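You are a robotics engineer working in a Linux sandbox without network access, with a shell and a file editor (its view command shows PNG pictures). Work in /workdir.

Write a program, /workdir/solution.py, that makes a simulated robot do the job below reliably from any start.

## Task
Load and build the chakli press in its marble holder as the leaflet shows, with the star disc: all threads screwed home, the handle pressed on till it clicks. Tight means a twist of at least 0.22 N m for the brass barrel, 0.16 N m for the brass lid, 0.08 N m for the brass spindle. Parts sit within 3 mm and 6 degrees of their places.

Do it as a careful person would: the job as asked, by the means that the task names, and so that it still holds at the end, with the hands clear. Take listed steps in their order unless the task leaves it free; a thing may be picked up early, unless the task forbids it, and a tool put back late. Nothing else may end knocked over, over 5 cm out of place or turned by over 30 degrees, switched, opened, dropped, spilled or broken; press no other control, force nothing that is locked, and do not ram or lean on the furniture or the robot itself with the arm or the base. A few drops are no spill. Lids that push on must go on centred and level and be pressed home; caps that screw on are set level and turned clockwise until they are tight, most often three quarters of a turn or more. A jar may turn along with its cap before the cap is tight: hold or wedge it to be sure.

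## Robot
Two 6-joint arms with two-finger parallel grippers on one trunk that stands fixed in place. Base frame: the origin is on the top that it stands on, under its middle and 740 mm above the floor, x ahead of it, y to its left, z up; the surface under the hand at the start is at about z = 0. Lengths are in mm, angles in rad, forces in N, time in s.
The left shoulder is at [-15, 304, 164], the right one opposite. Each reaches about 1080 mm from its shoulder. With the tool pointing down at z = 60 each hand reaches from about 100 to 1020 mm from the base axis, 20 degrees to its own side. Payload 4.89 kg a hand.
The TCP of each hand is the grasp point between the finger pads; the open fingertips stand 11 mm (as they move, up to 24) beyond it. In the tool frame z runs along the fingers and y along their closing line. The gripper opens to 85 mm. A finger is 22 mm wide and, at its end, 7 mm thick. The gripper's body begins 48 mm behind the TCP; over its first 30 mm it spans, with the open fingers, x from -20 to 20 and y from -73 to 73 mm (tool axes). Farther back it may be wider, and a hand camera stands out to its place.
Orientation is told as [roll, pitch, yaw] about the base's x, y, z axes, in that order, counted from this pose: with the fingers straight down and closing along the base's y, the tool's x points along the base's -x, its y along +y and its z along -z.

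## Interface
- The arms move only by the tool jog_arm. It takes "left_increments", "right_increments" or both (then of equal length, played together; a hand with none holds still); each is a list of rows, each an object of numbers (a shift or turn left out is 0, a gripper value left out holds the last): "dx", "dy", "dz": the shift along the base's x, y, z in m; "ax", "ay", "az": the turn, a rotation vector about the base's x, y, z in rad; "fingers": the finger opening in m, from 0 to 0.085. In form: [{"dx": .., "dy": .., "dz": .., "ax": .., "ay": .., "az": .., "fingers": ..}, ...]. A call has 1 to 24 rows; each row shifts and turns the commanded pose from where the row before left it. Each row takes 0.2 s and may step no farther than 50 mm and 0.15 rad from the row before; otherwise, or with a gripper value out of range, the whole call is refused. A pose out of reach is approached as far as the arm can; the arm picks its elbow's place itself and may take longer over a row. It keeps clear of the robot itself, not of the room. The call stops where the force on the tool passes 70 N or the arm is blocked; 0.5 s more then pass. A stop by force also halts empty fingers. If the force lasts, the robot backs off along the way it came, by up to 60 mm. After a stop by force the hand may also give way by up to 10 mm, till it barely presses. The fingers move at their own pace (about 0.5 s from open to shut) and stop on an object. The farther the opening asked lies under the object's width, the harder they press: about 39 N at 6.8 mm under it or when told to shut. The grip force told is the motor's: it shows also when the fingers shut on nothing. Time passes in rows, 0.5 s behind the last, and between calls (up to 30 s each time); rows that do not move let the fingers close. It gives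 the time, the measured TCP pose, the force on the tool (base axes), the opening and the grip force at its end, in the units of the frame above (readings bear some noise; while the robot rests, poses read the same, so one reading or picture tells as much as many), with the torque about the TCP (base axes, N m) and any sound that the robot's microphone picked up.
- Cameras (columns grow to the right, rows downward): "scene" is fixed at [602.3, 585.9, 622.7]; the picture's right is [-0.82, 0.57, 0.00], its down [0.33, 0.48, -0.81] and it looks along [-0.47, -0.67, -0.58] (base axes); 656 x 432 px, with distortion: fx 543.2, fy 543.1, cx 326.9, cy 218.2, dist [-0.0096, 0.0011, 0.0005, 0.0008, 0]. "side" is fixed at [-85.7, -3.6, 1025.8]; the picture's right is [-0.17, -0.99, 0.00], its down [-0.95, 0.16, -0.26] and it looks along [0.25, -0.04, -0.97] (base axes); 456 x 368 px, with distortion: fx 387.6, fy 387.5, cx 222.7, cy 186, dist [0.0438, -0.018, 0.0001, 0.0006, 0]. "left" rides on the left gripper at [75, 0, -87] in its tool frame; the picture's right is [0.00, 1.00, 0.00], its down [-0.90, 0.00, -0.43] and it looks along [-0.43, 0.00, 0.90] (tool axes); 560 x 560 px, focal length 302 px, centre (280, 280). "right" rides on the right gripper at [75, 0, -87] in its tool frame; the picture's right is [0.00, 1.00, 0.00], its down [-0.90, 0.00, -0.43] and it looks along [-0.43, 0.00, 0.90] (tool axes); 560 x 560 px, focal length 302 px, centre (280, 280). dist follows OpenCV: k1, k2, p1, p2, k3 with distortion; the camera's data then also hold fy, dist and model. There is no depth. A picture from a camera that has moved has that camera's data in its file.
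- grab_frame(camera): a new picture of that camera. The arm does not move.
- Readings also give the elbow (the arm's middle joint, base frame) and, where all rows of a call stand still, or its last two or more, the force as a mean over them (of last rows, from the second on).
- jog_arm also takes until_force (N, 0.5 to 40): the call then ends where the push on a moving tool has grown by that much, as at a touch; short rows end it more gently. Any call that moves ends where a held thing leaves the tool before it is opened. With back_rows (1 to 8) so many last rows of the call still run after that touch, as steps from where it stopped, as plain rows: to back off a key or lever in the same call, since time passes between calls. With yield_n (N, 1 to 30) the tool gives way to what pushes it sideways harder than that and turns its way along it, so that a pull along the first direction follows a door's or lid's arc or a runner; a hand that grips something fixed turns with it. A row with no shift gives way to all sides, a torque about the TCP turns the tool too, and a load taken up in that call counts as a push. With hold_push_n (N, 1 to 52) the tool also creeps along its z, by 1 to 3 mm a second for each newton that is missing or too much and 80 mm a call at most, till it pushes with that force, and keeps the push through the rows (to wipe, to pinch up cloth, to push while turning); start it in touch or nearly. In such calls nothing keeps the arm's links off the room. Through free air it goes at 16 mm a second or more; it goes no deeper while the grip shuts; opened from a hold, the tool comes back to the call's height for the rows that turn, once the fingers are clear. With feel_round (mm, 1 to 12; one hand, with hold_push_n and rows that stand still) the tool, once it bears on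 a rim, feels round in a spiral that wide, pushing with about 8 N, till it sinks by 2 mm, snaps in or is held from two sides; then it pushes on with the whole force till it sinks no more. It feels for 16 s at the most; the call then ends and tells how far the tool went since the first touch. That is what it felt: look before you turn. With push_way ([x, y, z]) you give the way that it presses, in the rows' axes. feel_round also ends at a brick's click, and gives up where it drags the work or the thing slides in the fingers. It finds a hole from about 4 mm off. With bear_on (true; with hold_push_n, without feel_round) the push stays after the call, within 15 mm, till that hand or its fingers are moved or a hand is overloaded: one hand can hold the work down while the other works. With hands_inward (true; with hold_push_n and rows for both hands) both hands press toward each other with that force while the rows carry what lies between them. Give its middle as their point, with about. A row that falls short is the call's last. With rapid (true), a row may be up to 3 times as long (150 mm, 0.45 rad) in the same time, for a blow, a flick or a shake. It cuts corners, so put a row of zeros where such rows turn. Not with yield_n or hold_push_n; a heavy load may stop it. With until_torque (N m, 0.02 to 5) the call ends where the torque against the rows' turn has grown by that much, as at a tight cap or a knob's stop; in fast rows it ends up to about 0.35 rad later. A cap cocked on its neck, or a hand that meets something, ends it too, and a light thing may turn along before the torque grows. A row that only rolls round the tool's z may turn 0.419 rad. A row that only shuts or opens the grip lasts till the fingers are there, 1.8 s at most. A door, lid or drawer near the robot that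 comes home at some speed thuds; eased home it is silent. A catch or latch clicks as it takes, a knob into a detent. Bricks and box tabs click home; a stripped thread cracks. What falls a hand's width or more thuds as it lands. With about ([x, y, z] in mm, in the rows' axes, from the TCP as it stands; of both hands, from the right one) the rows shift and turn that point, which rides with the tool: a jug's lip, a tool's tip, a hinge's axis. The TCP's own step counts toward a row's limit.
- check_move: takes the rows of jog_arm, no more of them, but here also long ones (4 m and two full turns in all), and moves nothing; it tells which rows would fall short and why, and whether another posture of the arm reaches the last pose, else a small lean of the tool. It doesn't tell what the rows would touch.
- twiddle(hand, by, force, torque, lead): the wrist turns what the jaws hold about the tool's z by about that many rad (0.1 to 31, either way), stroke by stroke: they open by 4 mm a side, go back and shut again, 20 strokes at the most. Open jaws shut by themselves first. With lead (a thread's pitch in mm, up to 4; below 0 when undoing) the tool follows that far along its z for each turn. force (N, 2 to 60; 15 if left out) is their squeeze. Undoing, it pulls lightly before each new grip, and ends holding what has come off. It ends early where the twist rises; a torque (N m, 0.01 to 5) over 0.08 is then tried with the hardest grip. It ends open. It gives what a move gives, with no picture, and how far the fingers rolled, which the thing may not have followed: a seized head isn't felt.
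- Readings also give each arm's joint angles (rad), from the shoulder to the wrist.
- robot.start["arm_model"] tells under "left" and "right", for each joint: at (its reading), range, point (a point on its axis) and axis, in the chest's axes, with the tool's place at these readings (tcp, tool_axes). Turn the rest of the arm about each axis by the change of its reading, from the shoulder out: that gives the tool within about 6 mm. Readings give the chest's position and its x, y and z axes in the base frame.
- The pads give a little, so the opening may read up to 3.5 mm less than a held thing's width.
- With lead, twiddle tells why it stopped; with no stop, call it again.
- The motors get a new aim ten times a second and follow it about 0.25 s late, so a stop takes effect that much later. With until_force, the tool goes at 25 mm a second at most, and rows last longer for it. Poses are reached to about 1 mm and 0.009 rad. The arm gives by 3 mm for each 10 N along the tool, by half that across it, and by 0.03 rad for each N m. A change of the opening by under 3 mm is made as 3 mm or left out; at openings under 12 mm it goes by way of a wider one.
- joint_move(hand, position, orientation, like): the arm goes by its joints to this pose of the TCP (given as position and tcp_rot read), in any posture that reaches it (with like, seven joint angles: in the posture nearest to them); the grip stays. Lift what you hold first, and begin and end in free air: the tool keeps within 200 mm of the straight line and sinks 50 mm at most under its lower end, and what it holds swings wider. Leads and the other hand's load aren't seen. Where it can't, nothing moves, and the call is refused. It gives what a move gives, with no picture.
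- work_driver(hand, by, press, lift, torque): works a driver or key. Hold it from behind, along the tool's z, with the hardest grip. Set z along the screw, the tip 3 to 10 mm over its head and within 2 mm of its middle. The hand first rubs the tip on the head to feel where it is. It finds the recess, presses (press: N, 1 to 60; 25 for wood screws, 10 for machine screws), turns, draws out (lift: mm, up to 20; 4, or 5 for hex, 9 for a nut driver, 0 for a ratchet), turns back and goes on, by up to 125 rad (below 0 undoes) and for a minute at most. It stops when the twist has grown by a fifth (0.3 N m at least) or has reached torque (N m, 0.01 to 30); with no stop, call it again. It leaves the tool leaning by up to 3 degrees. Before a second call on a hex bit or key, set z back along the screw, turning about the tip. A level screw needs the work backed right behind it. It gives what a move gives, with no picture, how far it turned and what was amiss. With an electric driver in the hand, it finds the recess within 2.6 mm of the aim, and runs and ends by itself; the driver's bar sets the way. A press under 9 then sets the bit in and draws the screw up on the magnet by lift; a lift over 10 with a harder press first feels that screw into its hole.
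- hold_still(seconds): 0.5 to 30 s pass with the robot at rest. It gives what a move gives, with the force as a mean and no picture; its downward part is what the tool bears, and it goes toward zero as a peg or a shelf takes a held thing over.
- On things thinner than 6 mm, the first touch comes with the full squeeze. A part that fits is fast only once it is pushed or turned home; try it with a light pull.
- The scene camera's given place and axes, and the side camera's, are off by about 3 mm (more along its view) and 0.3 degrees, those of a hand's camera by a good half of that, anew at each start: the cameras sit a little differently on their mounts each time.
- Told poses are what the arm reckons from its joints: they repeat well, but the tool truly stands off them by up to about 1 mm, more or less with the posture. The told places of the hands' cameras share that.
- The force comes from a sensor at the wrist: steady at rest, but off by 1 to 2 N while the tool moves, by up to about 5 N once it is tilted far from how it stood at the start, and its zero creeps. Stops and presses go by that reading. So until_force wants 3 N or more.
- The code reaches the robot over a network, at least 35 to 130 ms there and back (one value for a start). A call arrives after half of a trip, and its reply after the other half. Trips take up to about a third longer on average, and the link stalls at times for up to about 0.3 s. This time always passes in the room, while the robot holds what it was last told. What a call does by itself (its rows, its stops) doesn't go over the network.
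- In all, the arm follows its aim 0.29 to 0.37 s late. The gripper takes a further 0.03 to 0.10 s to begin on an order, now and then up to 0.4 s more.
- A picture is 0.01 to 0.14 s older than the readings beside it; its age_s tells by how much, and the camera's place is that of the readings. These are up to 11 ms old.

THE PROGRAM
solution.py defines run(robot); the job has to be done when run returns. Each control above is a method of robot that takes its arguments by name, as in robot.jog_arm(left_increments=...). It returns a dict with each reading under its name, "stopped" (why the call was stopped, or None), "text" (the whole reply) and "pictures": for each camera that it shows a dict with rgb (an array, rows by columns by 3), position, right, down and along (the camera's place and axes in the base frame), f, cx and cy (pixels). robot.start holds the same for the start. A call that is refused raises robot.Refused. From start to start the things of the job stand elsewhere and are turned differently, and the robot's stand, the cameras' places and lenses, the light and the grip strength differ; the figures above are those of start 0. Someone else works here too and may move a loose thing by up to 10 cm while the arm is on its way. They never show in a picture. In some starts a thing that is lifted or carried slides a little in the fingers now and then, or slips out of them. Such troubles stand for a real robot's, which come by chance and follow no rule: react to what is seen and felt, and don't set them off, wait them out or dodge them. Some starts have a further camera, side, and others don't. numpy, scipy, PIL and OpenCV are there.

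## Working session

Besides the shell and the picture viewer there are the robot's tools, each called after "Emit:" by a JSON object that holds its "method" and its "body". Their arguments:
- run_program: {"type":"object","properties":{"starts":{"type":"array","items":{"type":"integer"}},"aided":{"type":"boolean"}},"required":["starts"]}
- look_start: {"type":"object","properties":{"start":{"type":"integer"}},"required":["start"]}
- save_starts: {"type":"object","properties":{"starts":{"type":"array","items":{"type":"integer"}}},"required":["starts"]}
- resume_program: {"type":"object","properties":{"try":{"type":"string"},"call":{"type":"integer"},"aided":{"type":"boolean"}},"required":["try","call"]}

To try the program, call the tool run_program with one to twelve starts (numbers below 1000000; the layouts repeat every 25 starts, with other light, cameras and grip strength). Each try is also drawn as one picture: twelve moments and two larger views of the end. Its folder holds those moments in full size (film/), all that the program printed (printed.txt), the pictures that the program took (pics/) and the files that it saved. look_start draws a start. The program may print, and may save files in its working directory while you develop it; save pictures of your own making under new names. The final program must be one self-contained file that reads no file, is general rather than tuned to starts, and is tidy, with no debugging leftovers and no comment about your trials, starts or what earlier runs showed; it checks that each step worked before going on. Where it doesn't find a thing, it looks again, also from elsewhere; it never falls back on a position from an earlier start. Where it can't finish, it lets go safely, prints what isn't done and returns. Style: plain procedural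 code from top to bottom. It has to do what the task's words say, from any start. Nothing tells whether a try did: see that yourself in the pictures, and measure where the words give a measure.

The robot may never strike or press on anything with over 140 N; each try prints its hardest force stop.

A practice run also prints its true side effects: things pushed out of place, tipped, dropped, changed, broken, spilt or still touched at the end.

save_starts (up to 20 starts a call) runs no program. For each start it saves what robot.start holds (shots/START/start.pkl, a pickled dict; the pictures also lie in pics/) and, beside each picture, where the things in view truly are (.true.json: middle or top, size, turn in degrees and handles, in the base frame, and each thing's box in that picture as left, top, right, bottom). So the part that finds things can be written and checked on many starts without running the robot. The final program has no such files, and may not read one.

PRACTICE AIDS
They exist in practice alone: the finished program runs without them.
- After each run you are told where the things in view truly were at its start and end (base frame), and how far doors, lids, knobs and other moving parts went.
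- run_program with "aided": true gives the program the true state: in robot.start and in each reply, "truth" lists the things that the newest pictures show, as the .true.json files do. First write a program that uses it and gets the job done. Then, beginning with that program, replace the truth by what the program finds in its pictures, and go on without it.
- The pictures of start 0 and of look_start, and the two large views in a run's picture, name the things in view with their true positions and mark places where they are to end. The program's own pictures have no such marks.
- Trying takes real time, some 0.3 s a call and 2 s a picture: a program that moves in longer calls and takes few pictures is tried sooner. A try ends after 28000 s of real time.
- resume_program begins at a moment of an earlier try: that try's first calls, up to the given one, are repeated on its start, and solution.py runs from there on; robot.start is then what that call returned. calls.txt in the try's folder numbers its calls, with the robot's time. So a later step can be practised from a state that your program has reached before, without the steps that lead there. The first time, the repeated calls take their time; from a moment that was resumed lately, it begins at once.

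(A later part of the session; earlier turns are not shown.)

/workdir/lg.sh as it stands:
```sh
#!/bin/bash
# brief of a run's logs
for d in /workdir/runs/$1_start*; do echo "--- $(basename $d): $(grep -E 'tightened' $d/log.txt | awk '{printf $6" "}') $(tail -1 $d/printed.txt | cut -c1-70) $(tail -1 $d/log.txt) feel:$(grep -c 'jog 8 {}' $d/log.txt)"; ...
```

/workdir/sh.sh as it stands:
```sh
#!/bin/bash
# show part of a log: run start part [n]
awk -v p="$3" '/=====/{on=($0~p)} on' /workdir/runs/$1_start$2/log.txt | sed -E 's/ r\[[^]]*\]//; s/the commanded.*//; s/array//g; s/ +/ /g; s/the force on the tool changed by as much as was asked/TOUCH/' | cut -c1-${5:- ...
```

```bash
cd /workdir && cat src/d_job.py
```

```text
# ---------------------------------------------------------------- finding

def find_holder(robot, hand, cover=lambda: []):
    """Ends with the camera straight over the holder. Returns that view, or None."""
    height = safe_height()
    wider = [(np.array([x, y * SIDE[hand]]), max(height, 260)) for x, y in ((175, 0), (220, -60), (175, 80))]
    for spot, look_from in [(now["holder"], height)] + wider:
        for _ in range(4):
            bring_camera_over(robot, hand, spot, look_from)
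            view = look(robot, hand)
            seen = sightings(view, "holder", cover())
            if not seen:
                break
            now["holder"] = seen[0][0] * [1, 1, 0]
            if look_from == height and np.linalg.norm(now["holder"][:2] - spot[:2]) < 6:
                return view
            spot, look_from = now["holder"], height
    return None


def calibrate(robot, hand):
    """Finds how the hand camera really sits on its mount, from views of the holder all round."""
    for _ in range(3):
        views = [find_holder(robot, hand)]
        if views[0] is None:
            return False
        for yaw, back in ((3.1, 30), (0.0, 30), (-1.5, 0)):
            yaw *= SIDE[hand]
            travel(robot, hand, level(now["holder"] + about_z(yaw) @ [back, 0, 0], safe_height(), yaw))
            views.append(look(robot, hand))
        guess = np.r_[now["fix"][hand], now["holder"][:2], 0]
        for reach in (8, 4, 2):
            marks = []
            for view in views:
                view.update(camera(view["picture"], guess[:6]))
                middle = np.r_[guess[6:8], 0]
                built = [drum((33, 22), (28, now["top"])) + middle]
                points, normals, out, found = edges(view, "holder", middle, np.eye(3), reach, built)
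                keep = found & (points[:, 2] > 21.9)
                pixels = project(view, points) + out[:, None] * normals
                marks.append((view["picture"], points[keep] - middle, pixels[keep], normals[keep]))

            def misses(x):
                return [((project(camera(picture, x[:6]), points + np.r_[x[6:8], 0]) - pixels) * normals).sum(1) + x[8]
                        for picture, points, pixels, normals in marks]

            scale = np.array([2, 2, 4, 0.003, 0.003, 0.003, 100, 100, 0.3])
            start = np.r_[np.zeros(6), guess[6:8], 0]
            guess = least_squares(lambda x: np.concatenate(misses(x) + [(x - start) / scale]), guess,
                                  loss="cauchy", f_scale=reach / 4, x_scale=np.minimum(scale, 2)).x
        if all(len(miss) > 50 and np.median(abs(miss)) < 0.7 for miss in misses(guess)):
            now["fix"][hand], now["holder"] = guess[:6], np.r_[guess[6:8], 0]
            return True
    return False


def middle_of(name, place, turn):
    return place + turn[:, 2] * PARTS[name]["height"] / 2


def neighbours(spot):
    """The bodies of the spare discs and the waiting parts as they were last seen, but for one at this spot."""
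    return [body for name in now["to do"][1:] + ["spare disc"] for place, turn in now["seen"].get(name, [])
            if np.linalg.norm((place - spot)[:2]) > 20 for body in body_of(name, place, turn)]


def note_neighbours(view, hand, name):
    """Notes where a view shows the things that share a tray with this part."""
    for other in WORK[hand][WORK[hand].index(name) + 1:] + ["spare disc"] * (name == "disc"):
        found = sightings(view, other)[:4 if other == "spare disc" else 1]
        if found:
            now["seen"][other] = [(np.r_[place[:2], max(place[2], 4)], turn) for place, turn, _ in found]


def close_views(robot, hand, spot, fallen):
    """Views of a spot from close by: from straight above, then from a little to the side."""
    near_press = np.linalg.norm((spot - now["holder"])[:2]) < 170
    bring_camera_over(robot, hand, spot, safe_height() if near_press else 135)
    views = [look(robot, hand)]
    for shift in [(0, -60 * SIDE[hand]), (60 if spot[0] < 160 else -60, 0)][:2 if fallen else 1]:
        move(robot, hand, pose_of(hand) + np.r_[shift, 0, 0, 0, 0])
        views.append(look(robot, hand))
    return views


def close_fit(views, name, spot, fallen):
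    """The place and turn of a part near a spot that fit all the views best, or None. It is taken to stand upright
    on the tray or the table unless the views clearly say otherwise."""
    part, cover, fits = PARTS[name], neighbours(spot), []
    swivel, reaches = 0.1 if "period" in part else 0, (10, 7, 4, 2, 2)
    for place, turn, _ in sightings(views[0], name, cover, fallen)[:3]:
        stands = turn[2, 2] > 0.9
        if stands:
            fits.append(fit(views, name, place, turn, [5, 5, 15, 0, 0, swivel], cover=cover, reaches=reaches))
        for lean in [] if not fallen else [(0.3, 0), (-0.3, 0), (0, 0.3), (0, -0.3)] if stands else [(0, 0)]:
            *pose, share = fit(views, name, place, turn_of(lean + (0,)) @ turn, [5, 5, 15, 0.2, 0.2, 0.1],
                               cover=cover, reaches=reaches + (2,))
            if pose[1][2, 2] < np.cos(0.12):
                fits.append((*pose, share - 0.02))
    fits = [(place, turn, share) for place, turn, share in fits if share > 0.6
            and -5 < lowest_of(name, place, turn) < 36 and (name != "disc" or has_star(views[0], place, turn))]
    if not fits:
        return None
    place, turn, _ = max(fits, key=lambda found: found[2])
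    if name == "barrel" and turn[2, 2] < 0.6:
        ways = (place, turn), end_for_end(name, place, turn)
        return max(ways, key=lambda way: sum(band_strength(view, *way) for view in views))
    if turn[2, 2] > 0.999:
        place[2] = 0 if place[2] < 1.2 else next((z for z in (4, part["foot"], 22) if -3 < place[2] - z < 4), place[2])
        place, turn, _ = fit(views[:1], name, place, turn, [3, 3, 0, 0, 0, swivel], cover=cover, reaches=(3, 2))
    return place, turn


def find_part(robot, hand, name):
    """Looks over the table, then closely at what may be the part. Returns its place and turn, or None."""
    lookouts = ((160, 190, 240), (170, 20, 300), (170, 220, 330), (100, 100, 300), (220, 130, 280))
    for count, (x, y, height) in enumerate(lookouts):
        fallen = name in now["from"] or count > 1
        bring_camera_over(robot, hand, np.array([x, y * SIDE[hand]]), max(height, safe_height()))
        overview, tried = look(robot, hand), []
        note_neighbours(overview, hand, name)
        for place, turn, _ in sightings(overview, name, fallen=fallen):
            spot = middle_of(name, place, turn)
            while len(tried) < 3 and all(np.linalg.norm((spot - other)[:2]) > 15 for other in tried):
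                tried.append(spot)
                found = close_fit(close_views(robot, hand, spot, fallen), name, spot, fallen)
                if found:
                    spot = middle_of(name, *found)
                    if np.linalg.norm((spot - tried[-1])[:2]) <= 15:
                        return found
    return None


# ---------------------------------------------------------------- taking and carrying

def lying_grips(hand, name, place, turn):
    """Poses that a lying part can be taken with: aslant from over its top end where there is room for that,
    or else square from above. The fingertips reach just under its axis."""
    part, poses = PARTS[name], []
    ends = [(place, turn), end_for_end(name, place, turn)][:2 if name == "dough" else 1]
    for pitch, along, (foot, way) in product((0.96, 0.7, 0), part["lying"], ends):
        yaw = np.arctan2(way[1, 2], way[0, 2]) + (0 if pitch else np.pi)
        angles = [0, pitch, USUAL[hand] + wrap(yaw - USUAL[hand], 2 * np.pi)]
        spot = foot + along * way[:, 2] + (tip_length(part["width"]) - 5) * turn_of(angles)[:, 2]
        pose = np.r_[spot + (5 * np.cos(pitch) + 11 * np.sin(pitch) - 9) * UP, angles]
        if pitch == 0 or (along > part["height"] / 2 - 5 and clearance(hand, name, pose) > 3):
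            poses.append(pose)
    return poses


def grips(hand, name, place, turn):
    """Poses that a part can be taken with, the usual ones first. On a tilted part the fingers close across the tilt."""
    part, axis, usual = PARTS[name], turn[:, 2], USUAL[hand]
    if axis[2] < 0.6 and "lying" in part:
        return lying_grips(hand, name, place, turn)
    offs = {"ring": np.array([0, 1, -1]) * np.pi / 3, "handle": [0, 0.12, 0.24, np.pi, -np.pi]}.get(
        name, [0, 0.35, -0.35, 0.7, -0.7, 1.1, -1.1, 1.55, -1.55])
    yaws = usual + (wrap(yaw_of(turn) - usual, part["period"]) if "period" in part else 0) + SIDE[hand] * np.array(offs)
    dips = [round(part["width"] / 2 * abs(axis @ about_z(yaw)[:, 1])) for yaw in yaws]
    pads = place + (part["grip"] - 17) * axis
    order = [k for k in np.argsort(dips, kind="stable") if dips[k] <= min(dips) + 3]
    return [level(pads, pads[2] + 17 - dips[k], yaws[k]) for k in order]


def clearance(hand, name, pose):
    """How far the open gripper, its camera and the wrist stay, at this pose, from the press, the other parts
    and the leaflet that slopes up behind them."""
    press = drum(*product((40, 55, 70), (2, 12, 22)), *product([29], np.linspace(22, now["top"], 12)))
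    leaflet = [(145 + 0.72 * z, y, z) for y in range(-240, 241, 20) for z in range(0, 270, 15)]
    things = np.vstack([np.vstack([press, leaflet]) + now["holder"]] + neighbours(pose[:3]))
    x, y, z = ((things - pose[:3]) @ turn_of(pose[3:])).T
    gape = PARTS[name]["gape"]
    from_gripper = np.max([abs(x) - np.interp(z, [0, 25, 80], [11, 20, 45]),
                           abs(y) - gape / 2 - np.interp(z, [-5, 28], [8, 32]), -z - tip_length(gape)], axis=0)
    from_camera = np.max([abs(x - LENS[0]) - 35, abs(y) - 35, LENS[2] - 30 - z], axis=0)
    from_wrist = [np.linalg.norm(things - joint, axis=1) - 85 for joint in wrist_joints(hand, pose)]
    return np.min([from_gripper, from_camera] + from_wrist)


def best_pose(robot, hand, name, poses, start, failed=()):
    """Of the poses that the hand can come down to from the start height, the first with room round it, or else
    the roomiest; poses like those that have failed come last. None if none is in reach."""
    def drawback(pose):
        alike = sum(abs(wrap(pose[5] - other[5], np.pi)) < 0.5 and np.linalg.norm((pose - other)[:3]) < 12
                    for other in failed)
        return alike, -round(min(clearance(hand, name, pose), 3))
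    for pose in sorted(poses, key=drawback):
        has_room = clearance(hand, name, pose) > (0 if abs(pose[4]) > 0.5 else -15)
        if has_room and in_reach(robot, hand, route_to(hand, at_height(pose, start)) + [pose]):
            return pose
    return None


def hover(robot, hand, name, pose, height):
    """Goes over a pose at this height, or higher if the hand has no room there. True once it is there."""
    while height < safe_height() and clearance(hand, name, at_height(pose, height)) < 0:
        height += 10
    return travel(robot, hand, at_height(pose, height))


def shut_on(robot, hand, name):
    """Grips a part; the dough with no more squeeze than it needs."""
    part = PARTS[name]
    set_fingers(robot, hand, part["squeeze"])
    if name != "dough":
        return holds(hand, name)
    for less in (0.5, 1.0):
        if grip_force(robot, hand) > 0.7:
            return True
        set_fingers(robot, hand, part["squeeze"] + 7)
        set_fingers(robot, hand, part["squeeze"] - less)
    return has_load(robot, hand)


def close_in(robot, hand, name, grip):
    """Comes down from over a part to a pose and grips. True if the fingers have the part; if not, they open again."""
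    trim(robot, hand, grip[:3] - tcp(hand))
    sink(robot, hand, grip[2], force=6, step=3)
    if tcp(hand)[2] < grip[2] + 6 and shut_on(robot, hand, name):
        return True
    set_fingers(robot, hand, PARTS[name]["gape"])
    return False


def held_place(hand, hold):
    """The place and turn of a part that the hand has in this hold."""
    return tcp(hand) + hand_axes(hand) @ hold["foot"], hand_axes(hand) @ hold["turn"]


def seen_sag(view, hand, name, hold, tries):
    """How far below the given hold a view shows the part; None if it doesn't show it there."""
    place, turn = held_place(hand, hold)
    slack, frame = [0, 0.7, 3, 0, 0, 0.02], about_z(wrist_yaw(hand))
    fits = [fit([view], name, place - sag * UP, turn, slack, frame, reaches=(4, 3, 2)) for sag in tries]
    seen, _, share = max(fits, key=lambda found: found[2])
    return place[2] - seen[2] if share > 0.25 else None


def hold_of(robot, hand, name, place, turn):
    """How a part that has just been gripped at this place and turn sits in the hand."""
    if turn[:, 2] @ hand_axes(hand)[:, 2] < 0:
        place, turn = end_for_end(name, place, turn)
    upright = turn[2, 2] > 0.999
    now["from"].setdefault(name, place if upright else np.r_[place[:2], 4])
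    hold = dict(foot=(place - tcp(hand)) @ hand_axes(hand) * [1, 0, 1], turn=hand_axes(hand).T @ turn,
                upright=upright, taken=pose_of(hand))
    if upright:
        hold["turn"] = about_z(0 if name == "ring" else yaw_of(turn) - wrist_yaw(hand))
        hold["bias"] = seen_sag(look(robot, hand), hand, name, hold, [0]) or 0
    return hold


def take(robot, hand, name):
    """Finds a part and grips it. Returns how it sits in the hand, or None."""
    part, failed = PARTS[name], []
    for _ in range(5):
        rise(robot, hand, safe_height())
        set_fingers(robot, hand, part["gape"])
        found = find_part(robot, hand, name)
        if found is None:
            return None
        place, turn = found
        start = np.vstack(body_of(name, place, turn))[:, 2].max() + tip_length(part["gape"]) + 10
        grip = best_pose(robot, hand, name, grips(hand, name, place, turn), start, failed)
        if grip is None or not hover(robot, hand, name, grip, start):
            continue
        again, _, share = fit([look(robot, hand)], name, place, turn, [3, 3, 0, 0, 0, 0.03], cover=neighbours(place))
        if share > 0.35 and np.linalg.norm(again - place) < 5 and close_in(robot, hand, name, grip):
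            return hold_of(robot, hand, name, place, turn)
        failed.append(grip)
    return None


def follow_slide(view, hand, name, hold):
    """Brings the hold up to date if the part has slid in the fingers. False if the view doesn't show it in them."""
    sag = seen_sag(view, hand, name, hold, range(-6, 16, 3)) if holds(hand, name) else None
    if sag is not None and not -3 < sag - hold["bias"] < 2:
        hold["foot"] = hold["foot"] - (sag - hold["bias"]) * UP
    return sag is not None


def holding_pose(hold, place, yaw):
    """The pose that has the held part upright at a place."""
    x, y, z = hold["turn"][:, 2]
    angles = [np.arctan2(y, z), -np.arcsin(x), yaw]
    return np.r_[place - turn_of(angles) @ hold["foot"], angles]


def bring_foot(robot, hand, hold, place, yaw):
    """Brings the held part upright to a place in free air."""
    if not move(robot, hand, holding_pose(hold, place, yaw), pace=30):
        return False
    trim(robot, hand, place - held_place(hand, hold)[0])
    return True


def let_down(robot, hand, name, lowest, enough):
    """Lowers the TCP to the lowest height. Where the part catches before it is down far enough, the hand first
    lets the edge guide it in, and then feels round for the way."""
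    def press(**how):
        jog(robot, hand, [{}] * 8, hold_push_n=3 if name == "dough" else 7, push_way=[0, 0, -1], **how)
    sink(robot, hand, lowest, force=3.5)
    if tcp(hand)[2] > enough and holds(hand, name):
        press(yield_n=1)
    if tcp(hand)[2] > enough + 1 and holds(hand, name) and name not in ("disc", "dough"):
        press(feel_round=3)
        press(yield_n=1)


def laying_pose(robot, hand, name, hold):
    """The pose that lays a part, held square across, in the middle of its tray so that it can be taken aslant."""
    middle = np.mean([now["from"][other] for other in WORK[hand] if other in now["from"]], axis=0)
    for room, turn in product((20, 6), (0, 0.5, -0.5, -1, -1.5, -2, -2.5, -3, 1, 1.5, 2)):
        yaw = USUAL[hand] + SIDE[hand] * turn
        pose = level(middle - about_z(yaw) @ middle_of(name, hold["foot"], hold["turn"]),
                     4 - lowest_of(name, hold["foot"], hold["turn"]), yaw)
        laid = pose[:3] + about_z(yaw) @ hold["foot"], about_z(yaw) @ hold["turn"]
        aslant = [grip for grip in lying_grips(hand, name, *laid) if grip[4] and clearance(hand, name, grip) > room]
        if all(best_pose(robot, hand, name, poses, 80) is not None for poses in (aslant, [pose])):
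            return pose
    return None


def put_back(robot, hand, name, hold):
    """Stands the held part upright where it was first taken from, or lays it ready for that, and lets go."""
    now["carry"] = max(now["top"], 90) + 25 + np.linalg.norm(hold["foot"])
    rise(robot, hand, now["carry"])
    stands = hold["turn"][2, 2] > 0.5
    if stands:
        yaws = USUAL[hand] + SIDE[hand] * np.array([0, 0.5, -0.5, 1, -1, 1.5, -1.5, 2, -2, -2.5, -3, -3.5])
        poses = [holding_pose(hold, now["from"][name], yaw) for yaw in yaws]
        down = best_pose(robot, hand, name, poses, poses[0][2] + 35)
    else:
        down = laying_pose(robot, hand, name, hold)
    if down is None or not hover(robot, hand, name, down, down[2] + 35):
        down, stands = hold["taken"], False
        hover(robot, hand, name, down, down[2] + 35)
    trim(robot, hand, down[:3] - tcp(hand))
    if name == "spindle" and stands and has_load(robot, hand):
        let_down(robot, hand, name, down[2] - 3, down[2] + 8)
    elif has_load(robot, hand):
        sink(robot, hand, down[2] - 5, force=2.5 if name == "dough" else 4)
    if has_load(robot, hand):
        set_fingers(robot, hand, PARTS[name]["gape"])
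    rise(robot, hand, now["carry"])


# ---------------------------------------------------------------- building

def aim(hand, name, view):
    """The axis that the part goes onto, measured on the top part of the press; None if that isn't seen."""
    if name == "ring":
        now["socket"] = socket_yaw(view, now["holder"])
        return now["holder"][:2]
    base = {"disc": "ring", "barrel": "ring", "spindle": "lid", "handle": "lid"}.get(name, "barrel")
    start = now["holder"] + PARTS[base]["home"] * UP
    yaws = now["socket"] + np.arange(3) * np.pi / 9 if base == "ring" else [0.0]
    slack = [2, 2, 0, 0, 0, 0.3 if base == "ring" else 0]
    place, turn, share = max((fit([view], base, start, about_z(yaw), slack, reaches=(4, 2, 2)) for yaw in yaws),
                             key=lambda found: found[2])
    if share < 0.3 or np.linalg.norm(place - start) > 3:
        return None
    if base == "ring":
        now["socket"] = yaw_of(turn)
    return place[:2]


def start_thread(robot, hand, hold, weight):
    """Gives the part its first turn. True if a light pull then meets more than its weight."""
    about = [float(v) for v in (held_place(hand, hold)[0] - tcp(hand)) * [1, 1, 0]]
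    rows = [{"az": -0.14}] * int((wrist_yaw(hand) - STROKE[hand][1]) / 0.14)
    jog(robot, hand, rows, hold_push_n=4, until_torque=0.08, about=about)
    for _ in range(5):
        jog(robot, hand, [{"dz": 0.0012}, {}, {}, {}])
        if push(hand) < weight - 1.1:
            return True
    return False


def set_in(robot, hand, name, hold, axis, yaw):
    """Lets the held part down into its place. True once it is there, and a thread has caught."""
    part = PARTS[name]
    hang, tips = -hold["foot"][2], tip_length(opening(hand))
    lowest, enough = part["seat"] - 2.5 + hang, part["seat"] + 1.5 + hang
    if name in ("ring", "disc", "dough", "piston"):
        lowest = max(lowest, now["top"] + tips + 1)
        enough = max(enough, lowest + 3)
    bring_foot(robot, hand, hold, np.r_[axis, part["rim"] + 4 + max(tips - hang, 0)], yaw)
    jog(robot, hand, [{}] * 3)
    weight = push(hand)
    let_down(robot, hand, name, lowest, enough)
    felt = held_place(hand, hold)[0][:2]
    now["axis"] = axis if np.linalg.norm(felt - axis) < 1.8 else felt
    if not holds(hand, name):
        return False
    return start_thread(robot, hand, hold, weight) if "pitch" in part else tcp(hand)[2] < enough + 2.5


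def carry_in(robot, hand, name, hold):
    """Carries the held part to the holder and sets it in. True if it is in."""
    for _ in range(4):
        now["carry"] = max(max(now["top"], 30 if name == "barrel" else 90) + 20 - hold["foot"][2], 135)
        rise(robot, hand, now["carry"])
        view = find_holder(robot, hand, lambda: body_of(name, *held_place(hand, hold))) if holds(hand, name) else None
        if view is None or not follow_slide(view, hand, name, hold):
            return False
        axis, yaw = aim(hand, name, view), USUAL[hand]
        if axis is None:
            continue
        if "period" in PARTS[name]:
            yaw += wrap(now["socket"] - yaw_of(hold["turn"]) - yaw, np.pi / 3)
        if not bring_foot(robot, hand, hold, np.r_[axis, max(now["top"] + 20, tcp(hand)[2] + hold["foot"][2])], yaw):
            continue
        view = look(robot, hand)
        if name != "piston":
            follow_slide(view, hand, name, hold)
        again, _, share = fit([view], "holder", now["holder"], np.eye(3), [3, 3, 0, 0, 0, 0])
        if share > 0.3 and np.linalg.norm(again - now["holder"]) < 2.5 and set_in(robot, hand, name, hold, axis, yaw):
            return True
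    return False


def deliver(robot, hand, name, hold):
    """Sets the held part in if it is upright and will go in, or else puts it back. True if it is in."""
    placed = hold["upright"] and carry_in(robot, hand, name, hold)
    if not placed and has_load(robot, hand):
        put_back(robot, hand, name, hold)
    now["carry"] = None
    return placed


def regrip(robot, hand, name, foot, yaw):
    """Lets go, turns the hand back and grips the part again on its axis. Returns the twist read with free fingers."""
    part = PARTS[name]
    set_fingers(robot, hand, part["width"] + 10)
    roll_to(robot, hand, yaw)
    move(robot, hand, level(now["axis"], foot + part["grip"], yaw))
    trim(robot, hand, now["axis"] - tcp(hand)[:2])
    jog(robot, hand, [{}] * 3)
    free = twist(hand)
    set_fingers(robot, hand, 0)
    return free


def screw_home(robot, hand, name):
    """Turns the part clockwise stroke by stroke till it stops, then tightens it. Returns the twist reached."""
    part = PARTS[name]
    wound, unwound = STROKE[hand]
    thread = (part["seat"] - part["home"]) / part["pitch"] * 2 * np.pi
    turned, reached = USUAL[hand] - wrist_yaw(hand), 0.0
    while turned < thread + 4 * np.pi and reached < 1.3 * part["tight"]:
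        foot = max(part["seat"] - turned / (2 * np.pi) * part["pitch"], part["home"])
        regrip(robot, hand, name, foot, wound)
        if not holds(hand, name):
            break
        rate = 0.25 if turned < thread - 7 else 0.14
        stopped = jog(robot, hand, [{"az": -rate}] * int((wound - unwound) / rate), hold_push_n=4, until_torque=0.08)
        turned += max(wound - wrist_yaw(hand), 0.3)
        if not stopped:
            continue
        free = regrip(robot, hand, name, foot, wound - 2.1)
        before, step = wrist_yaw(hand), 0.02
        while before - wrist_yaw(hand) < 0.6 and reached < part["twist"]:
            jog(robot, hand, [{"az": -step}, {}, {}, {}], hold_push_n=5 if name == "spindle" else 8, bear_on=True)
            gain, reached = twist(hand) - free - reached, twist(hand) - free
            step = float(np.clip((part["twist"] + 0.02 - reached) * step / max(gain, 0.01), 0.015, min(2 * step, 0.04)))
        turned += before - wrist_yaw(hand)
    return reached


def feel_top(robot, hand, expected, width=0, beyond=3):
    """Touches down on the press with the fingertips, going no farther than so much beyond the expected height.
    Returns the height where they stopped."""
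    rise(robot, hand, max(now["top"], expected) + 40)
    set_fingers(robot, hand, width)
    tips = tip_length(width)
    move(robot, hand, level(now["axis"], max(now["top"], expected + 10) + tips + 4, USUAL[hand]))
    sink(robot, hand, expected - beyond + tips, force=3.5)
    return tcp(hand)[2] - tips


def press_handle(robot, hand):
    """Presses on the handle's hub with shut fingers till it clicks."""
    feel_top(robot, hand, PARTS["handle"]["seat"] + PARTS["handle"]["height"])
    for _ in range(14):
        jog(robot, hand, [{"dz": -0.0015}])
        if now["read"].get("heard"):
            return True
        if push(hand) > 45:
            break
    return False


def make_fast(robot, hand, name):
    """Screws or presses home a part that is in, lets go and checks its height. Returns what is amiss, or None."""
    part = PARTS[name]
    top = part["home"] + part["height"]
    reached = screw_home(robot, hand, name) if "pitch" in part else None
    set_fingers(robot, hand, part["gape"] - 3)
    if reached is not None:
        print(f"{name}: tightened with {reached:.2f} N m")
        if reached < part["tight"]:
            return "it did not get tight"
    if name == "handle" and not press_handle(robot, hand):
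        return "it did not click"
    # The dough is not to be pressed: the piston, felt for from just above, shows that it is down.
    if name != "dough":
        felt = feel_top(robot, hand, top, {"ring": 44, "barrel": 36}.get(name, 0), -1.5 if name == "piston" else 3.5)
        print(f"{name}: fingertips came down to {felt:.1f} mm, its top belongs at {top} mm")
        if abs(felt - top) > 2.8:
            return "it is not at its height"
    now["top"] = max(now["top"], top)
    return None


def free_disc(robot, hand):
    """Frees a disc that has wedged aslant in the ring. The ring is let down over the disc's stand, which lifts the
    disc level from below, and is then set in the holder again. True once it sits there."""
    place, turn = np.r_[now["axis"], PARTS["ring"]["home"]], about_z(now["socket"])
    grip = grips(hand, "ring", place, turn)[0]
    rise(robot, hand, safe_height())
    set_fingers(robot, hand, PARTS["ring"]["gape"])
    if not hover(robot, hand, "ring", grip, grip[2] + 20) or not close_in(robot, hand, "ring", grip):
        return False
    hold = hold_of(robot, hand, "ring", place, turn)
    now["top"], now["carry"] = 22, 135
    over_stand = holding_pose(hold, np.r_[now["from"]["disc"][:2], 4], USUAL[hand])
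    if hover(robot, hand, "ring", over_stand, over_stand[2] + 20):
        sink(robot, hand, over_stand[2])
    return deliver(robot, hand, "ring", hold) and make_fast(robot, hand, "ring") is None


def do_step(robot, hand, name):
    """Does one step of the leaflet, anew if the part is lost or won't go in. Returns what is amiss, or None."""
    amiss = "it could not be set in its place"
    for _ in range(6):
        hold = take(robot, hand, name)
        if hold is None:
            return "it could not be found or gripped"
        if deliver(robot, hand, name, hold):
            amiss = make_fast(robot, hand, name)
            if amiss and name == "disc" and free_disc(robot, hand):
                amiss = make_fast(robot, hand, name)
            if amiss is None or name != "ring":
                break
    return amiss


def hand_over(robot, hand):
    """Parks the other arm out of the way and brings this one in, with the right elbow clear of the wall."""
    if hand == "right":
        rise(robot, "left", 400)
        rise(robot, "right", 350)
        route = [("left", 300, 200, 560, 0.0), ("left", 79, 137, 660, -1.01), ("right", 400, -300, 350, 0.0),
                 ("right", 370, -50, 350, 0.8), ("right", 175, 75, 260, 1.57)]
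    else:
        rise(robot, "right", safe_height())
        route = [("right", 200, 75, 260, 1.57), ("right", 370, -50, 350, 1.0), ("right", 330, -250, 480, 1.0),
                 ("left", 260, 150, 450, -1.0), ("right", 220, -150, 660, 1.0), ("right", 79, -137, 660, 1.01),
                 ("left", 175, -75, 260, -1.57)]
    return all(move(robot, arm, level((x, y), z, yaw)) for arm, x, y, z, yaw in route)


def run(robot):
    to_do = WORK["right"] + WORK["left"]
    now.update({"read": robot.start, "to do": to_do, "fix": {hand: np.zeros(6) for hand in SIDE},
                "holder": np.array([175.0, 0.0, 0.0]), "top": 22, "carry": None, "seen": {}, "from": {}})
    working, amiss = None, None
    while to_do and amiss is None:
        hand = "right" if to_do[0] in WORK["right"] else "left"
        try:
            if hand != working and not hand_over(robot, hand):
                amiss = "the arm could not get to the work"
            elif hand != working and not calibrate(robot, hand):
                amiss = "the holder was not found"
            else:
                amiss = do_step(robot, hand, to_do[0])
        except robot.Refused as refusal:
            amiss = f"a move was refused ({refusal})"
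            if now["carry"] is not None:
                sink(robot, hand, 25, step=3)
                set_fingers(robot, hand, PARTS[to_do[0]]["gape"])
        working = hand
        if amiss is None:
            to_do.pop(0)
    rise(robot, working, max(now["top"], 90) + 105)
    set_fingers(robot, working, 85)
    if to_do:
        print(f"Stopped at the {to_do[0]}: {amiss}. Not done: {', '.join(to_do)}.")
    else:
        print("The press is loaded and built.")
```

```bash
cd /workdir && ./lg.sh 049; cat runs/049_start111/printed.txt; ./sh.sh 049 111 barrel 120 220
```

```text
--- 049_start109: 0.44 0.37 0.20  The press is loaded and built. [486] END t 712.4 feel:4
[95] !!MOVED star disc [140.0, 11.0, 24.0] -89.0 -> [140.0, 11.0, 116.0] -89.0 25 [106.0, 127.0]
[96] !!MOVED star disc [140.0, 11.0, 116.0] -89.0 -> [82.0, 223.0, 116.0] -87.0 25 [105.0, 127.0]
[97] !!MOVED star disc [82.0, 223.0, 116.0] -87.0 -> [83.0, 224.0, 35.0] -87.0 25 [25.0, 46.0]
[98] !!MOVED star disc [83.0, 224.0, 35.0] -87.0 -> [81.0, 223.0, 15.0] -90.0 0 [14.0, 16.0]
[99] !!MOVED star disc [81.0, 223.0, 15.0] -90.0 -> [81.0, 222.0, 115.0] -90.0 0 [113.0, 116.0]
[101] !!MOVED star disc [81.0, 222.0, 115.0] -90.0 -> [138.0, 87.0, 114.0] -90.0 0 [113.0, 115.0]
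[103] !!MOVED star disc [138.0, 87.0, 114.0] -90.0 -> [138.0, 11.0, 114.0] -92.0 0 [113.0, 115.0]
[105] !!MOVED star disc [138.0, 11.0, 114.0] -92.0 -> [138.0, 11.0, 30.0] -92.0 0 [29.0, 31.0]
--- 049_start110: 0.38 0.40 0.20  The press is loaded and built. [529] END t 792.5 feel:3
[93] !!MOVED star disc [185.0, 9.0, 25.0] -87.0 -> [185.0, 9.0, 116.0] -87.0 22 [107.0, 125.0]
[94] !!MOVED star disc [185.0, 9.0, 116.0] -87.0 -> [127.0, 224.0, 116.0] -107.0 22 [107.0, 125.0]
[95] !!MOVED star disc [127.0, 224.0, 116.0] -107.0 -> [127.0, 225.0, 36.0] -107.0 22 [27.0, 45.0]
[96] !!MOVED star disc [127.0, 225.0, 36.0] -107.0 -> [125.0, 225.0, 15.0] -107.0 0 [14.0, 16.0]
[97] !!MOVED star disc [125.0, 225.0, 15.0] -107.0 -> [125.0, 225.0, 114.0] -107.0 0 [113.0, 115.0]
[99] !!MOVED star disc [125.0, 225.0, 114.0] -107.0 -> [184.0, 85.0, 114.0] -108.0 0 [113.0, 115.0]
[101] !!MOVED star disc [184.0, 85.0, 114.0] -108.0 -> [183.0, 10.0, 114.0] -87.0 0 [113.0, 115.0]
[103] !!MOVED star disc [183.0, 10.0, 114.0] -87.0 -> [184.0, 9.0, 30.0] -87.0 0 [29.0, 31.0]
--- 049_start111: 0.37  Stopped at the piston: it is not at its height. Not done: piston, lid, [237] END t 337.2 feel:1
[75] follow_slide True NOTE slide disc foot0 [ -0.75 0. -18.71] foot [ -0.75 0. -18.71] TRUE (([ 0.17, 0.51, -17.1 ]), 3) p[179.4, 75.8, 135.1] w42.8 g23.2
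[77] follow_slide True NOTE slide disc foot0 [ -0.75 0. -18.71] foot [ -0.75 0. -18.71] TRUE (([ -0.53, 0.28, -18. ]), 3) p[180.3, 2.6, 135.0] w42.8 g22.3
[232] !!MOVED brass ring [179.0, 2.0, 23.0] -112.0 -> [181.0, -1.0, 28.0] -112.0 10 [12.0, 43.0]
[232] !!MOVED star disc [179.0, 0.0, 18.0] -86.0 -> [181.0, -3.0, 23.0] -86.0 10 [16.0, 29.0]
[232] !!MOVED chilled dough log [180.0, 1.0, 47.0] -96.0 -> [178.0, 2.0, 51.0] -96.0 10 [19.0, 84.0]
[232] !!MOVED brass barrel [179.0, 2.0, 61.0] -99.0 -> [177.0, 5.0, 65.0] -99.0 10 [18.0, 113.0]
--- 049_start112: 0.38 0.35 0.20  The press is loaded and built. [458] END t 696.3 feel:1
[45] !!MOVED chai glass [214.0, 2.0, -355.0] -90.0 -> [214.0, -83.0, -355.0] -90.0 0 [-395.0, -315.0]
[46] !!MOVED chai glass [214.0, -83.0, -355.0] -90.0 -> [214.0, 2.0, -355.0] -90.0 0 [-395.0, -315.0]
[46] !!MOVED chai glass [214.0, 2.0, -355.0] -90.0 -> [214.0, -83.0, -355.0] -90.0 0 [-395.0, -315.0]
[47] !!MOVED chai glass [214.0, -83.0, -355.0] -90.0 -> [214.0, 2.0, -355.0] -90.0 0 [-395.0, -315.0]
[47] !!MOVED chai glass [214.0, 2.0, -355.0] -90.0 -> [214.0, -83.0, -355.0] -90.0 0 [-395.0, -315.0]
[48] !!MOVED chai glass [214.0, -83.0, -355.0] -90.0 -> [214.0, 2.0, -355.0] -90.0 0 [-395.0, -315.0]
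[48] !!MOVED chai glass [214.0, 2.0, -355.0] -90.0 -> [214.0, -83.0, -355.0] -90.0 0 [-395.0, -315.0]
[49] !!MOVED chai glass [214.0, -83.0, -355.0] -90.0 -> [214.0, 2.0, -355.0] -90.0 0 [-395.0, -315.0]
--- 049_start113: 0.47 0.29 0.21  The press is loaded and built. [479] END t 723.6 feel:2
[92] !!MOVED star disc [145.0, 16.0, 25.0] -92.0 -> [144.0, 15.0, 116.0] -92.0 21 [107.0, 125.0]
[93] !!MOVED star disc [144.0, 15.0, 116.0] -92.0 -> [73.0, 233.0, 116.0] -79.0 21 [107.0, 125.0]
[94] !!MOVED star disc [73.0, 233.0, 116.0] -79.0 -> [74.0, 231.0, 36.0] -79.0 21 [27.0, 45.0]
[95] !!MOVED star disc [74.0, 231.0, 36.0] -79.0 -> [73.0, 231.0, 15.0] -80.0 0 [14.0, 16.0]
[96] !!MOVED star disc [73.0, 231.0, 15.0] -80.0 -> [73.0, 231.0, 114.0] -80.0 0 [112.0, 115.0]
[98] !!MOVED star disc [73.0, 231.0, 114.0] -80.0 -> [142.0, 91.0, 114.0] -80.0 0 [113.0, 115.0]
[100] !!MOVED star disc [142.0, 91.0, 114.0] -80.0 -> [143.0, 16.0, 114.0] -93.0 1 [112.0, 115.0]
[102] !!MOVED star disc [143.0, 16.0, 114.0] -93.0 -> [143.0, 16.0, 30.0] -93.0 0 [29.0, 31.0]
--- 049_start114: 0.36 0.45 0.40  The press is loaded and built. [436] END t 657.3 feel:0
--- 049_start115: 0.37 0.39 0.24  The press is loaded and built. [493] END t 730.2 feel:3
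[37] jog 6 {'dz': 0.0177} p[244.2, 267.8, 116.7] w0.0 g31.1 the held thing left the tool; 
[63] follow_slide True NOTE slide ring foot0 [ 0.22 -0. -29.7 ] foot [ 0.22 -0. -35.61] TRUE (([ 0.05, 0.03, -35.6 ]), 1) p[182.9, 81.0, 139.6] w54.1 g38.7
[65] follow_slide True NOTE slide ring foot0 [ 0.22 -0. -29.7 ] foot [ 0.22 -0. -35.61] TRUE (([ 0.55, -0.55, -35.1 ]), 1) p[182.5, 5.5, 139.1] w54.1 g38.7
[238] jog 6 {'dz': 0.02} p[177.6, -170.1, 105.5] w0.0 g31.4 the held thing left the tool; 
--- 049_start116: 0.41 0.44 0.29  The press is loaded and built. [449] END t 697.5 feel:2
--- 049_start117: 0.36 0.40 0.18  The press is loaded and built. [475] END t 741.4 feel:2
[225] follow_slide True NOTE slide piston foot0 [ 0.35 -0. -38.1 ] foot [ 0.35 -0. -40.66] TRUE (([ 0.76, 0.77, -41.6 ]), 0) p[167.2, -69.3, 161.6] w15.6 g29.5
[341] jog 7 {'dz': 0.0191} p[249.6, -292.6, 154.0] w0.0 g23.7 the held thing left the tool; 
--- 049_start118: 0.40 0.29 0.23  The press is loaded and built. [445] END t 679.9 feel:0
--- 049_start119: 0.36 0.31 0.42  The press is loaded and built. [599] END t 867.6 feel:6
[41] jog 8 {'dx': -0.0016, 'dy': -0.0078, 'dz': 0.0, 'ay': 0.0001, 'az': -0.0016} p[201.3, 65.8, 140.4] w0.0 g24.4 the held thing left the tool; 
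[41] move FAILED [201.29 65.12 140.5 0. 0. 1.57] p[201.3, 65.8, 140.4] w0.0 g24.4
[42] follow_slide False NOTE slide ring foot0 [ -0.04 0. -30.5 ] foot [ -0.04 0. -30.5 ] TRUE (([ 38.94, -28.71, -137.48]), 2) p[201.3, 65.8, 140.4] w0.0 g24.4
[64] jog 6 {'dz': 0.0183} p[231.3, 104.7, 101.1] w0.0 g26.4 the held thing left the tool; 
[93] !!MOVED marble holder [200.0, -11.0, 11.0] -129.0 -> [182.0, -17.0, 11.0] -129.0 0 [0.0, 22.0]
[93] jog 5 {'dy': 0.0, 'dz': -0.008, 'ax': -0.0, 'ay': 0.0001, 'az': 0.0001} p[202.8, -8.8, 57.2] w6.0 g31.8 the held thing left the tool; 
[93] move FAILED [201.3 -10.09 56. 0. -0. 1.94] p[202.8, -8.8, 57.2] w6.0 g31.8
[95] set_in False foot [203.25 -8.12 26.3 ] axis [201.23 -9.92] [203.25 -8.12]
--- 049_start120: 0.41 0.43 0.19  The press is loaded and built. [445] END t 649.7 feel:1
[195] follow_slide True NOTE slide dough foot0 [ 0.35 0. -63.7 ] foot [ 0.35 0. -65.84] TRUE (([ 1.07, -0.81, -66.3 ]), 0) p[173.8, -53.0, 187.3] w36.0 g1.2
[197] follow_slide True NOTE slide dough foot0 [ 0.35 0. -63.7 ] foot [ 0.35 0. -65.84] TRUE (([ 0.5, -0.3, -65.7]), 0) p[173.3, 22.5, 189.7] w36.0 g1.6
Stopped at the piston: it is not at its height. Not done: piston, lid, spindle, handle.
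[85] ===== barrel t 110.2
[90] sightings barrel [(0.9, [222.4, 193.6, 6.4], 0)] TRUE ([222.0, 194.0, 47.0], -89.0, 0, [4.0, 89.0])
[95] sightings barrel [(1.0, [223.1, 194.4, 5.8], 0)] TRUE ([222.0, 194.0, 47.0], -89.0, 0, [4.0, 89.0])
[95] find_part barrel [223.1, 194.4, 46.5] yaw 0.0 TRUE ([222.0, 194.0, 47.0], -89.0, 0, [4.0, 89.0])
[100] sink False to 80.0 p[223.0, 194.2, 80.1] F[0.2, 0.8, 0.4] T[-0.13, 0.06, 0.01] w62.4 g0.1
[102] take barrel (([ 0.3, 0. , -76.4]), -1.571) p[222.8, 194.1, 80.4] F[0.4, 0.5, -0.1] T[-0.07, 0.08, 0.02] w44.8 g38.2 TRUE (([ -0.1 , 1. , -75.89]), 0)
[106] sightings holder [(0.99, [179.6, 1.0, -0.1], 0)] TRUE ([179.0, 2.0, 11.0], -109.0, 0, [0.0, 22.0])
[106] follow_slide True barrel foot0 [ 0.3 0. -76.4] foot [ 0.3 0. -76.4] TRUE (([ -0.1 , 0.53, -75.8 ]), 1) p[179.7, 76.1, 135.3] F[0.7, 0.5, -1.9] T[-0.09, 0.13, 0.01] w44.8 g37.5
[106] aim [179.84 0.89] holder [179.56 1.05 -0. ] socket 10.1
[108] follow_slide True barrel foot0 [ 0.3 0. -76.4] foot [ 0.3 0. -76.4] TRUE (([ -0.7 , -0.03, -75.8 ]), 0) p[179.9, 0.7, 135.3] F[0.1, 0.8, -1.7] T[-0.14, 0.01, 0.01] w44.8 g37.5
[111] jog 14 {'dz': -0.001} p[179.9, 0.7, 101.5] F[-0.3, 1.0, -2.3] T[-0.1, 0.04, 0.0] w44.8 g38.1 TOUCH; 
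[111] sink True to 98.9 p[179.9, 0.7, 101.5] F[-0.3, 1.0, -2.3] T[-0.1, 0.04, 0.0] w44.8 g38.1
[112] jog 23 {'az': -0.14} p[179.6, 1.0, 100.5] F[-2.7, -1.6, 1.8] T[-0.15, 0.31, 0.04] w44.8 g37.8 None 
[114] start_thread True weight -1.8 p[179.6, 0.9, 100.5] F[-1.9, -0.7, -3.6] T[-0.15, 0.34, 0.05] w44.8 g37.8
[114] set_in True foot [179.16 0.18 24.1 ] axis [179.84 0.89] [179.84 0.89]
[119] regrip free 0.01 p[180.1, 0.9, 100.4] F[0.4, 0.6, 0.2] T[-0.1, 0.07, 0.0] w44.4 g37.2
[120] jog 21 {'az': -0.25} p[179.7, 1.3, 98.7] F[0.8, 2.4, 2.8] T[-0.01, 0.06, 0.06] w44.4 g37.4 None 
[126] regrip free 0.0 p[179.3, 1.0, 98.2] F[0.3, 0.1, 0.5] T[-0.08, 0.07, 0.0] w44.8 g37.4
[127] jog 21 {'az': -0.25} p[179.3, 0.8, 96.6] F[0.3, -0.6, 3.5] T[-0.11, 0.11, 0.05] w44.8 g37.7 None 
[133] regrip free 0.0 p[180.6, 0.9, 97.3] F[-0.2, 0.8, 2.1] T[-0.11, 0.05, 0.0] w44.4 g38.2
[134] jog 24 {'az': -0.14} p[179.6, 0.4, 96.2] F[-3.2, 0.7, 3.1] T[0.01, 0.16, 0.03] w44.4 g37.5 None 
[135] jog 14 {'az': -0.14} p[179.7, 1.1, 95.6] F[-0.4, 1.4, 0.2] T[-0.1, 0.08, -0.08] w44.4 g37.9 the torque grew by the amount asked; 
[140] regrip free 0.01 p[179.6, 0.9, 97.1] F[0.2, 0.8, -0.1] T[-0.09, 0.09, -0.01] w44.8 g37.3
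[141] jog 4 {'az': -0.02} p[179.7, 1.2, 97.1] F[-1.5, -1.3, 8.3] T[-0.1, 0.05, 0.05] w44.8 g37.3 None 
[142] jog 4 {'az': -0.04} p[179.9, 1.4, 97.1] F[-3.9, 0.0, 8.1] T[-0.1, 0.09, 0.25] w44.8 g36.9 None 
[143] jog 4 {'az': -0.028} p[179.8, 1.0, 97.1] F[-3.1, -1.5, 8.7] T[-0.05, 0.14, 0.16] w44.8 g36.8 None 
[144] jog 4 {'az': -0.04} p[179.7, 1.0, 97.0] F[-3.8, -0.8, 8.7] T[-0.14, 0.08, 0.38] w44.8 g37.6 None 
[145] PRINT barrel: tightened with 0.37 N m
[149] jog 17 {'dz': -0.001} p[180.0, 1.2, 126.6] F[0.1, 0.6, 0.3] T[-0.13, 0.03, 0.0] w36.4 g0.1 TOUCH; 
[149] sink True to 123.3 p[180.0, 1.2, 126.6] F[0.1, 0.6, 0.3] T[-0.13, 0.03, 0.0] w36.4 g0.1
[149] PRINT barrel: fingertips came down to 103.8 mm, its top belongs at 104 mm
[160] sightings holder [(0.99, [182.0, -1.1, -1.4], 0)] TRUE ([179.0, 2.0, 11.0], -109.0, 0, [0.0, 22.0])
[167] calibrate True [-2.45 -0.04 -1.57] [ 0.38 -0. 0.45] [180.28 1.19 0. ] TRUE ([179.0, 2.0, 11.0], -109.0, 0, [0.0, 22.0])
```

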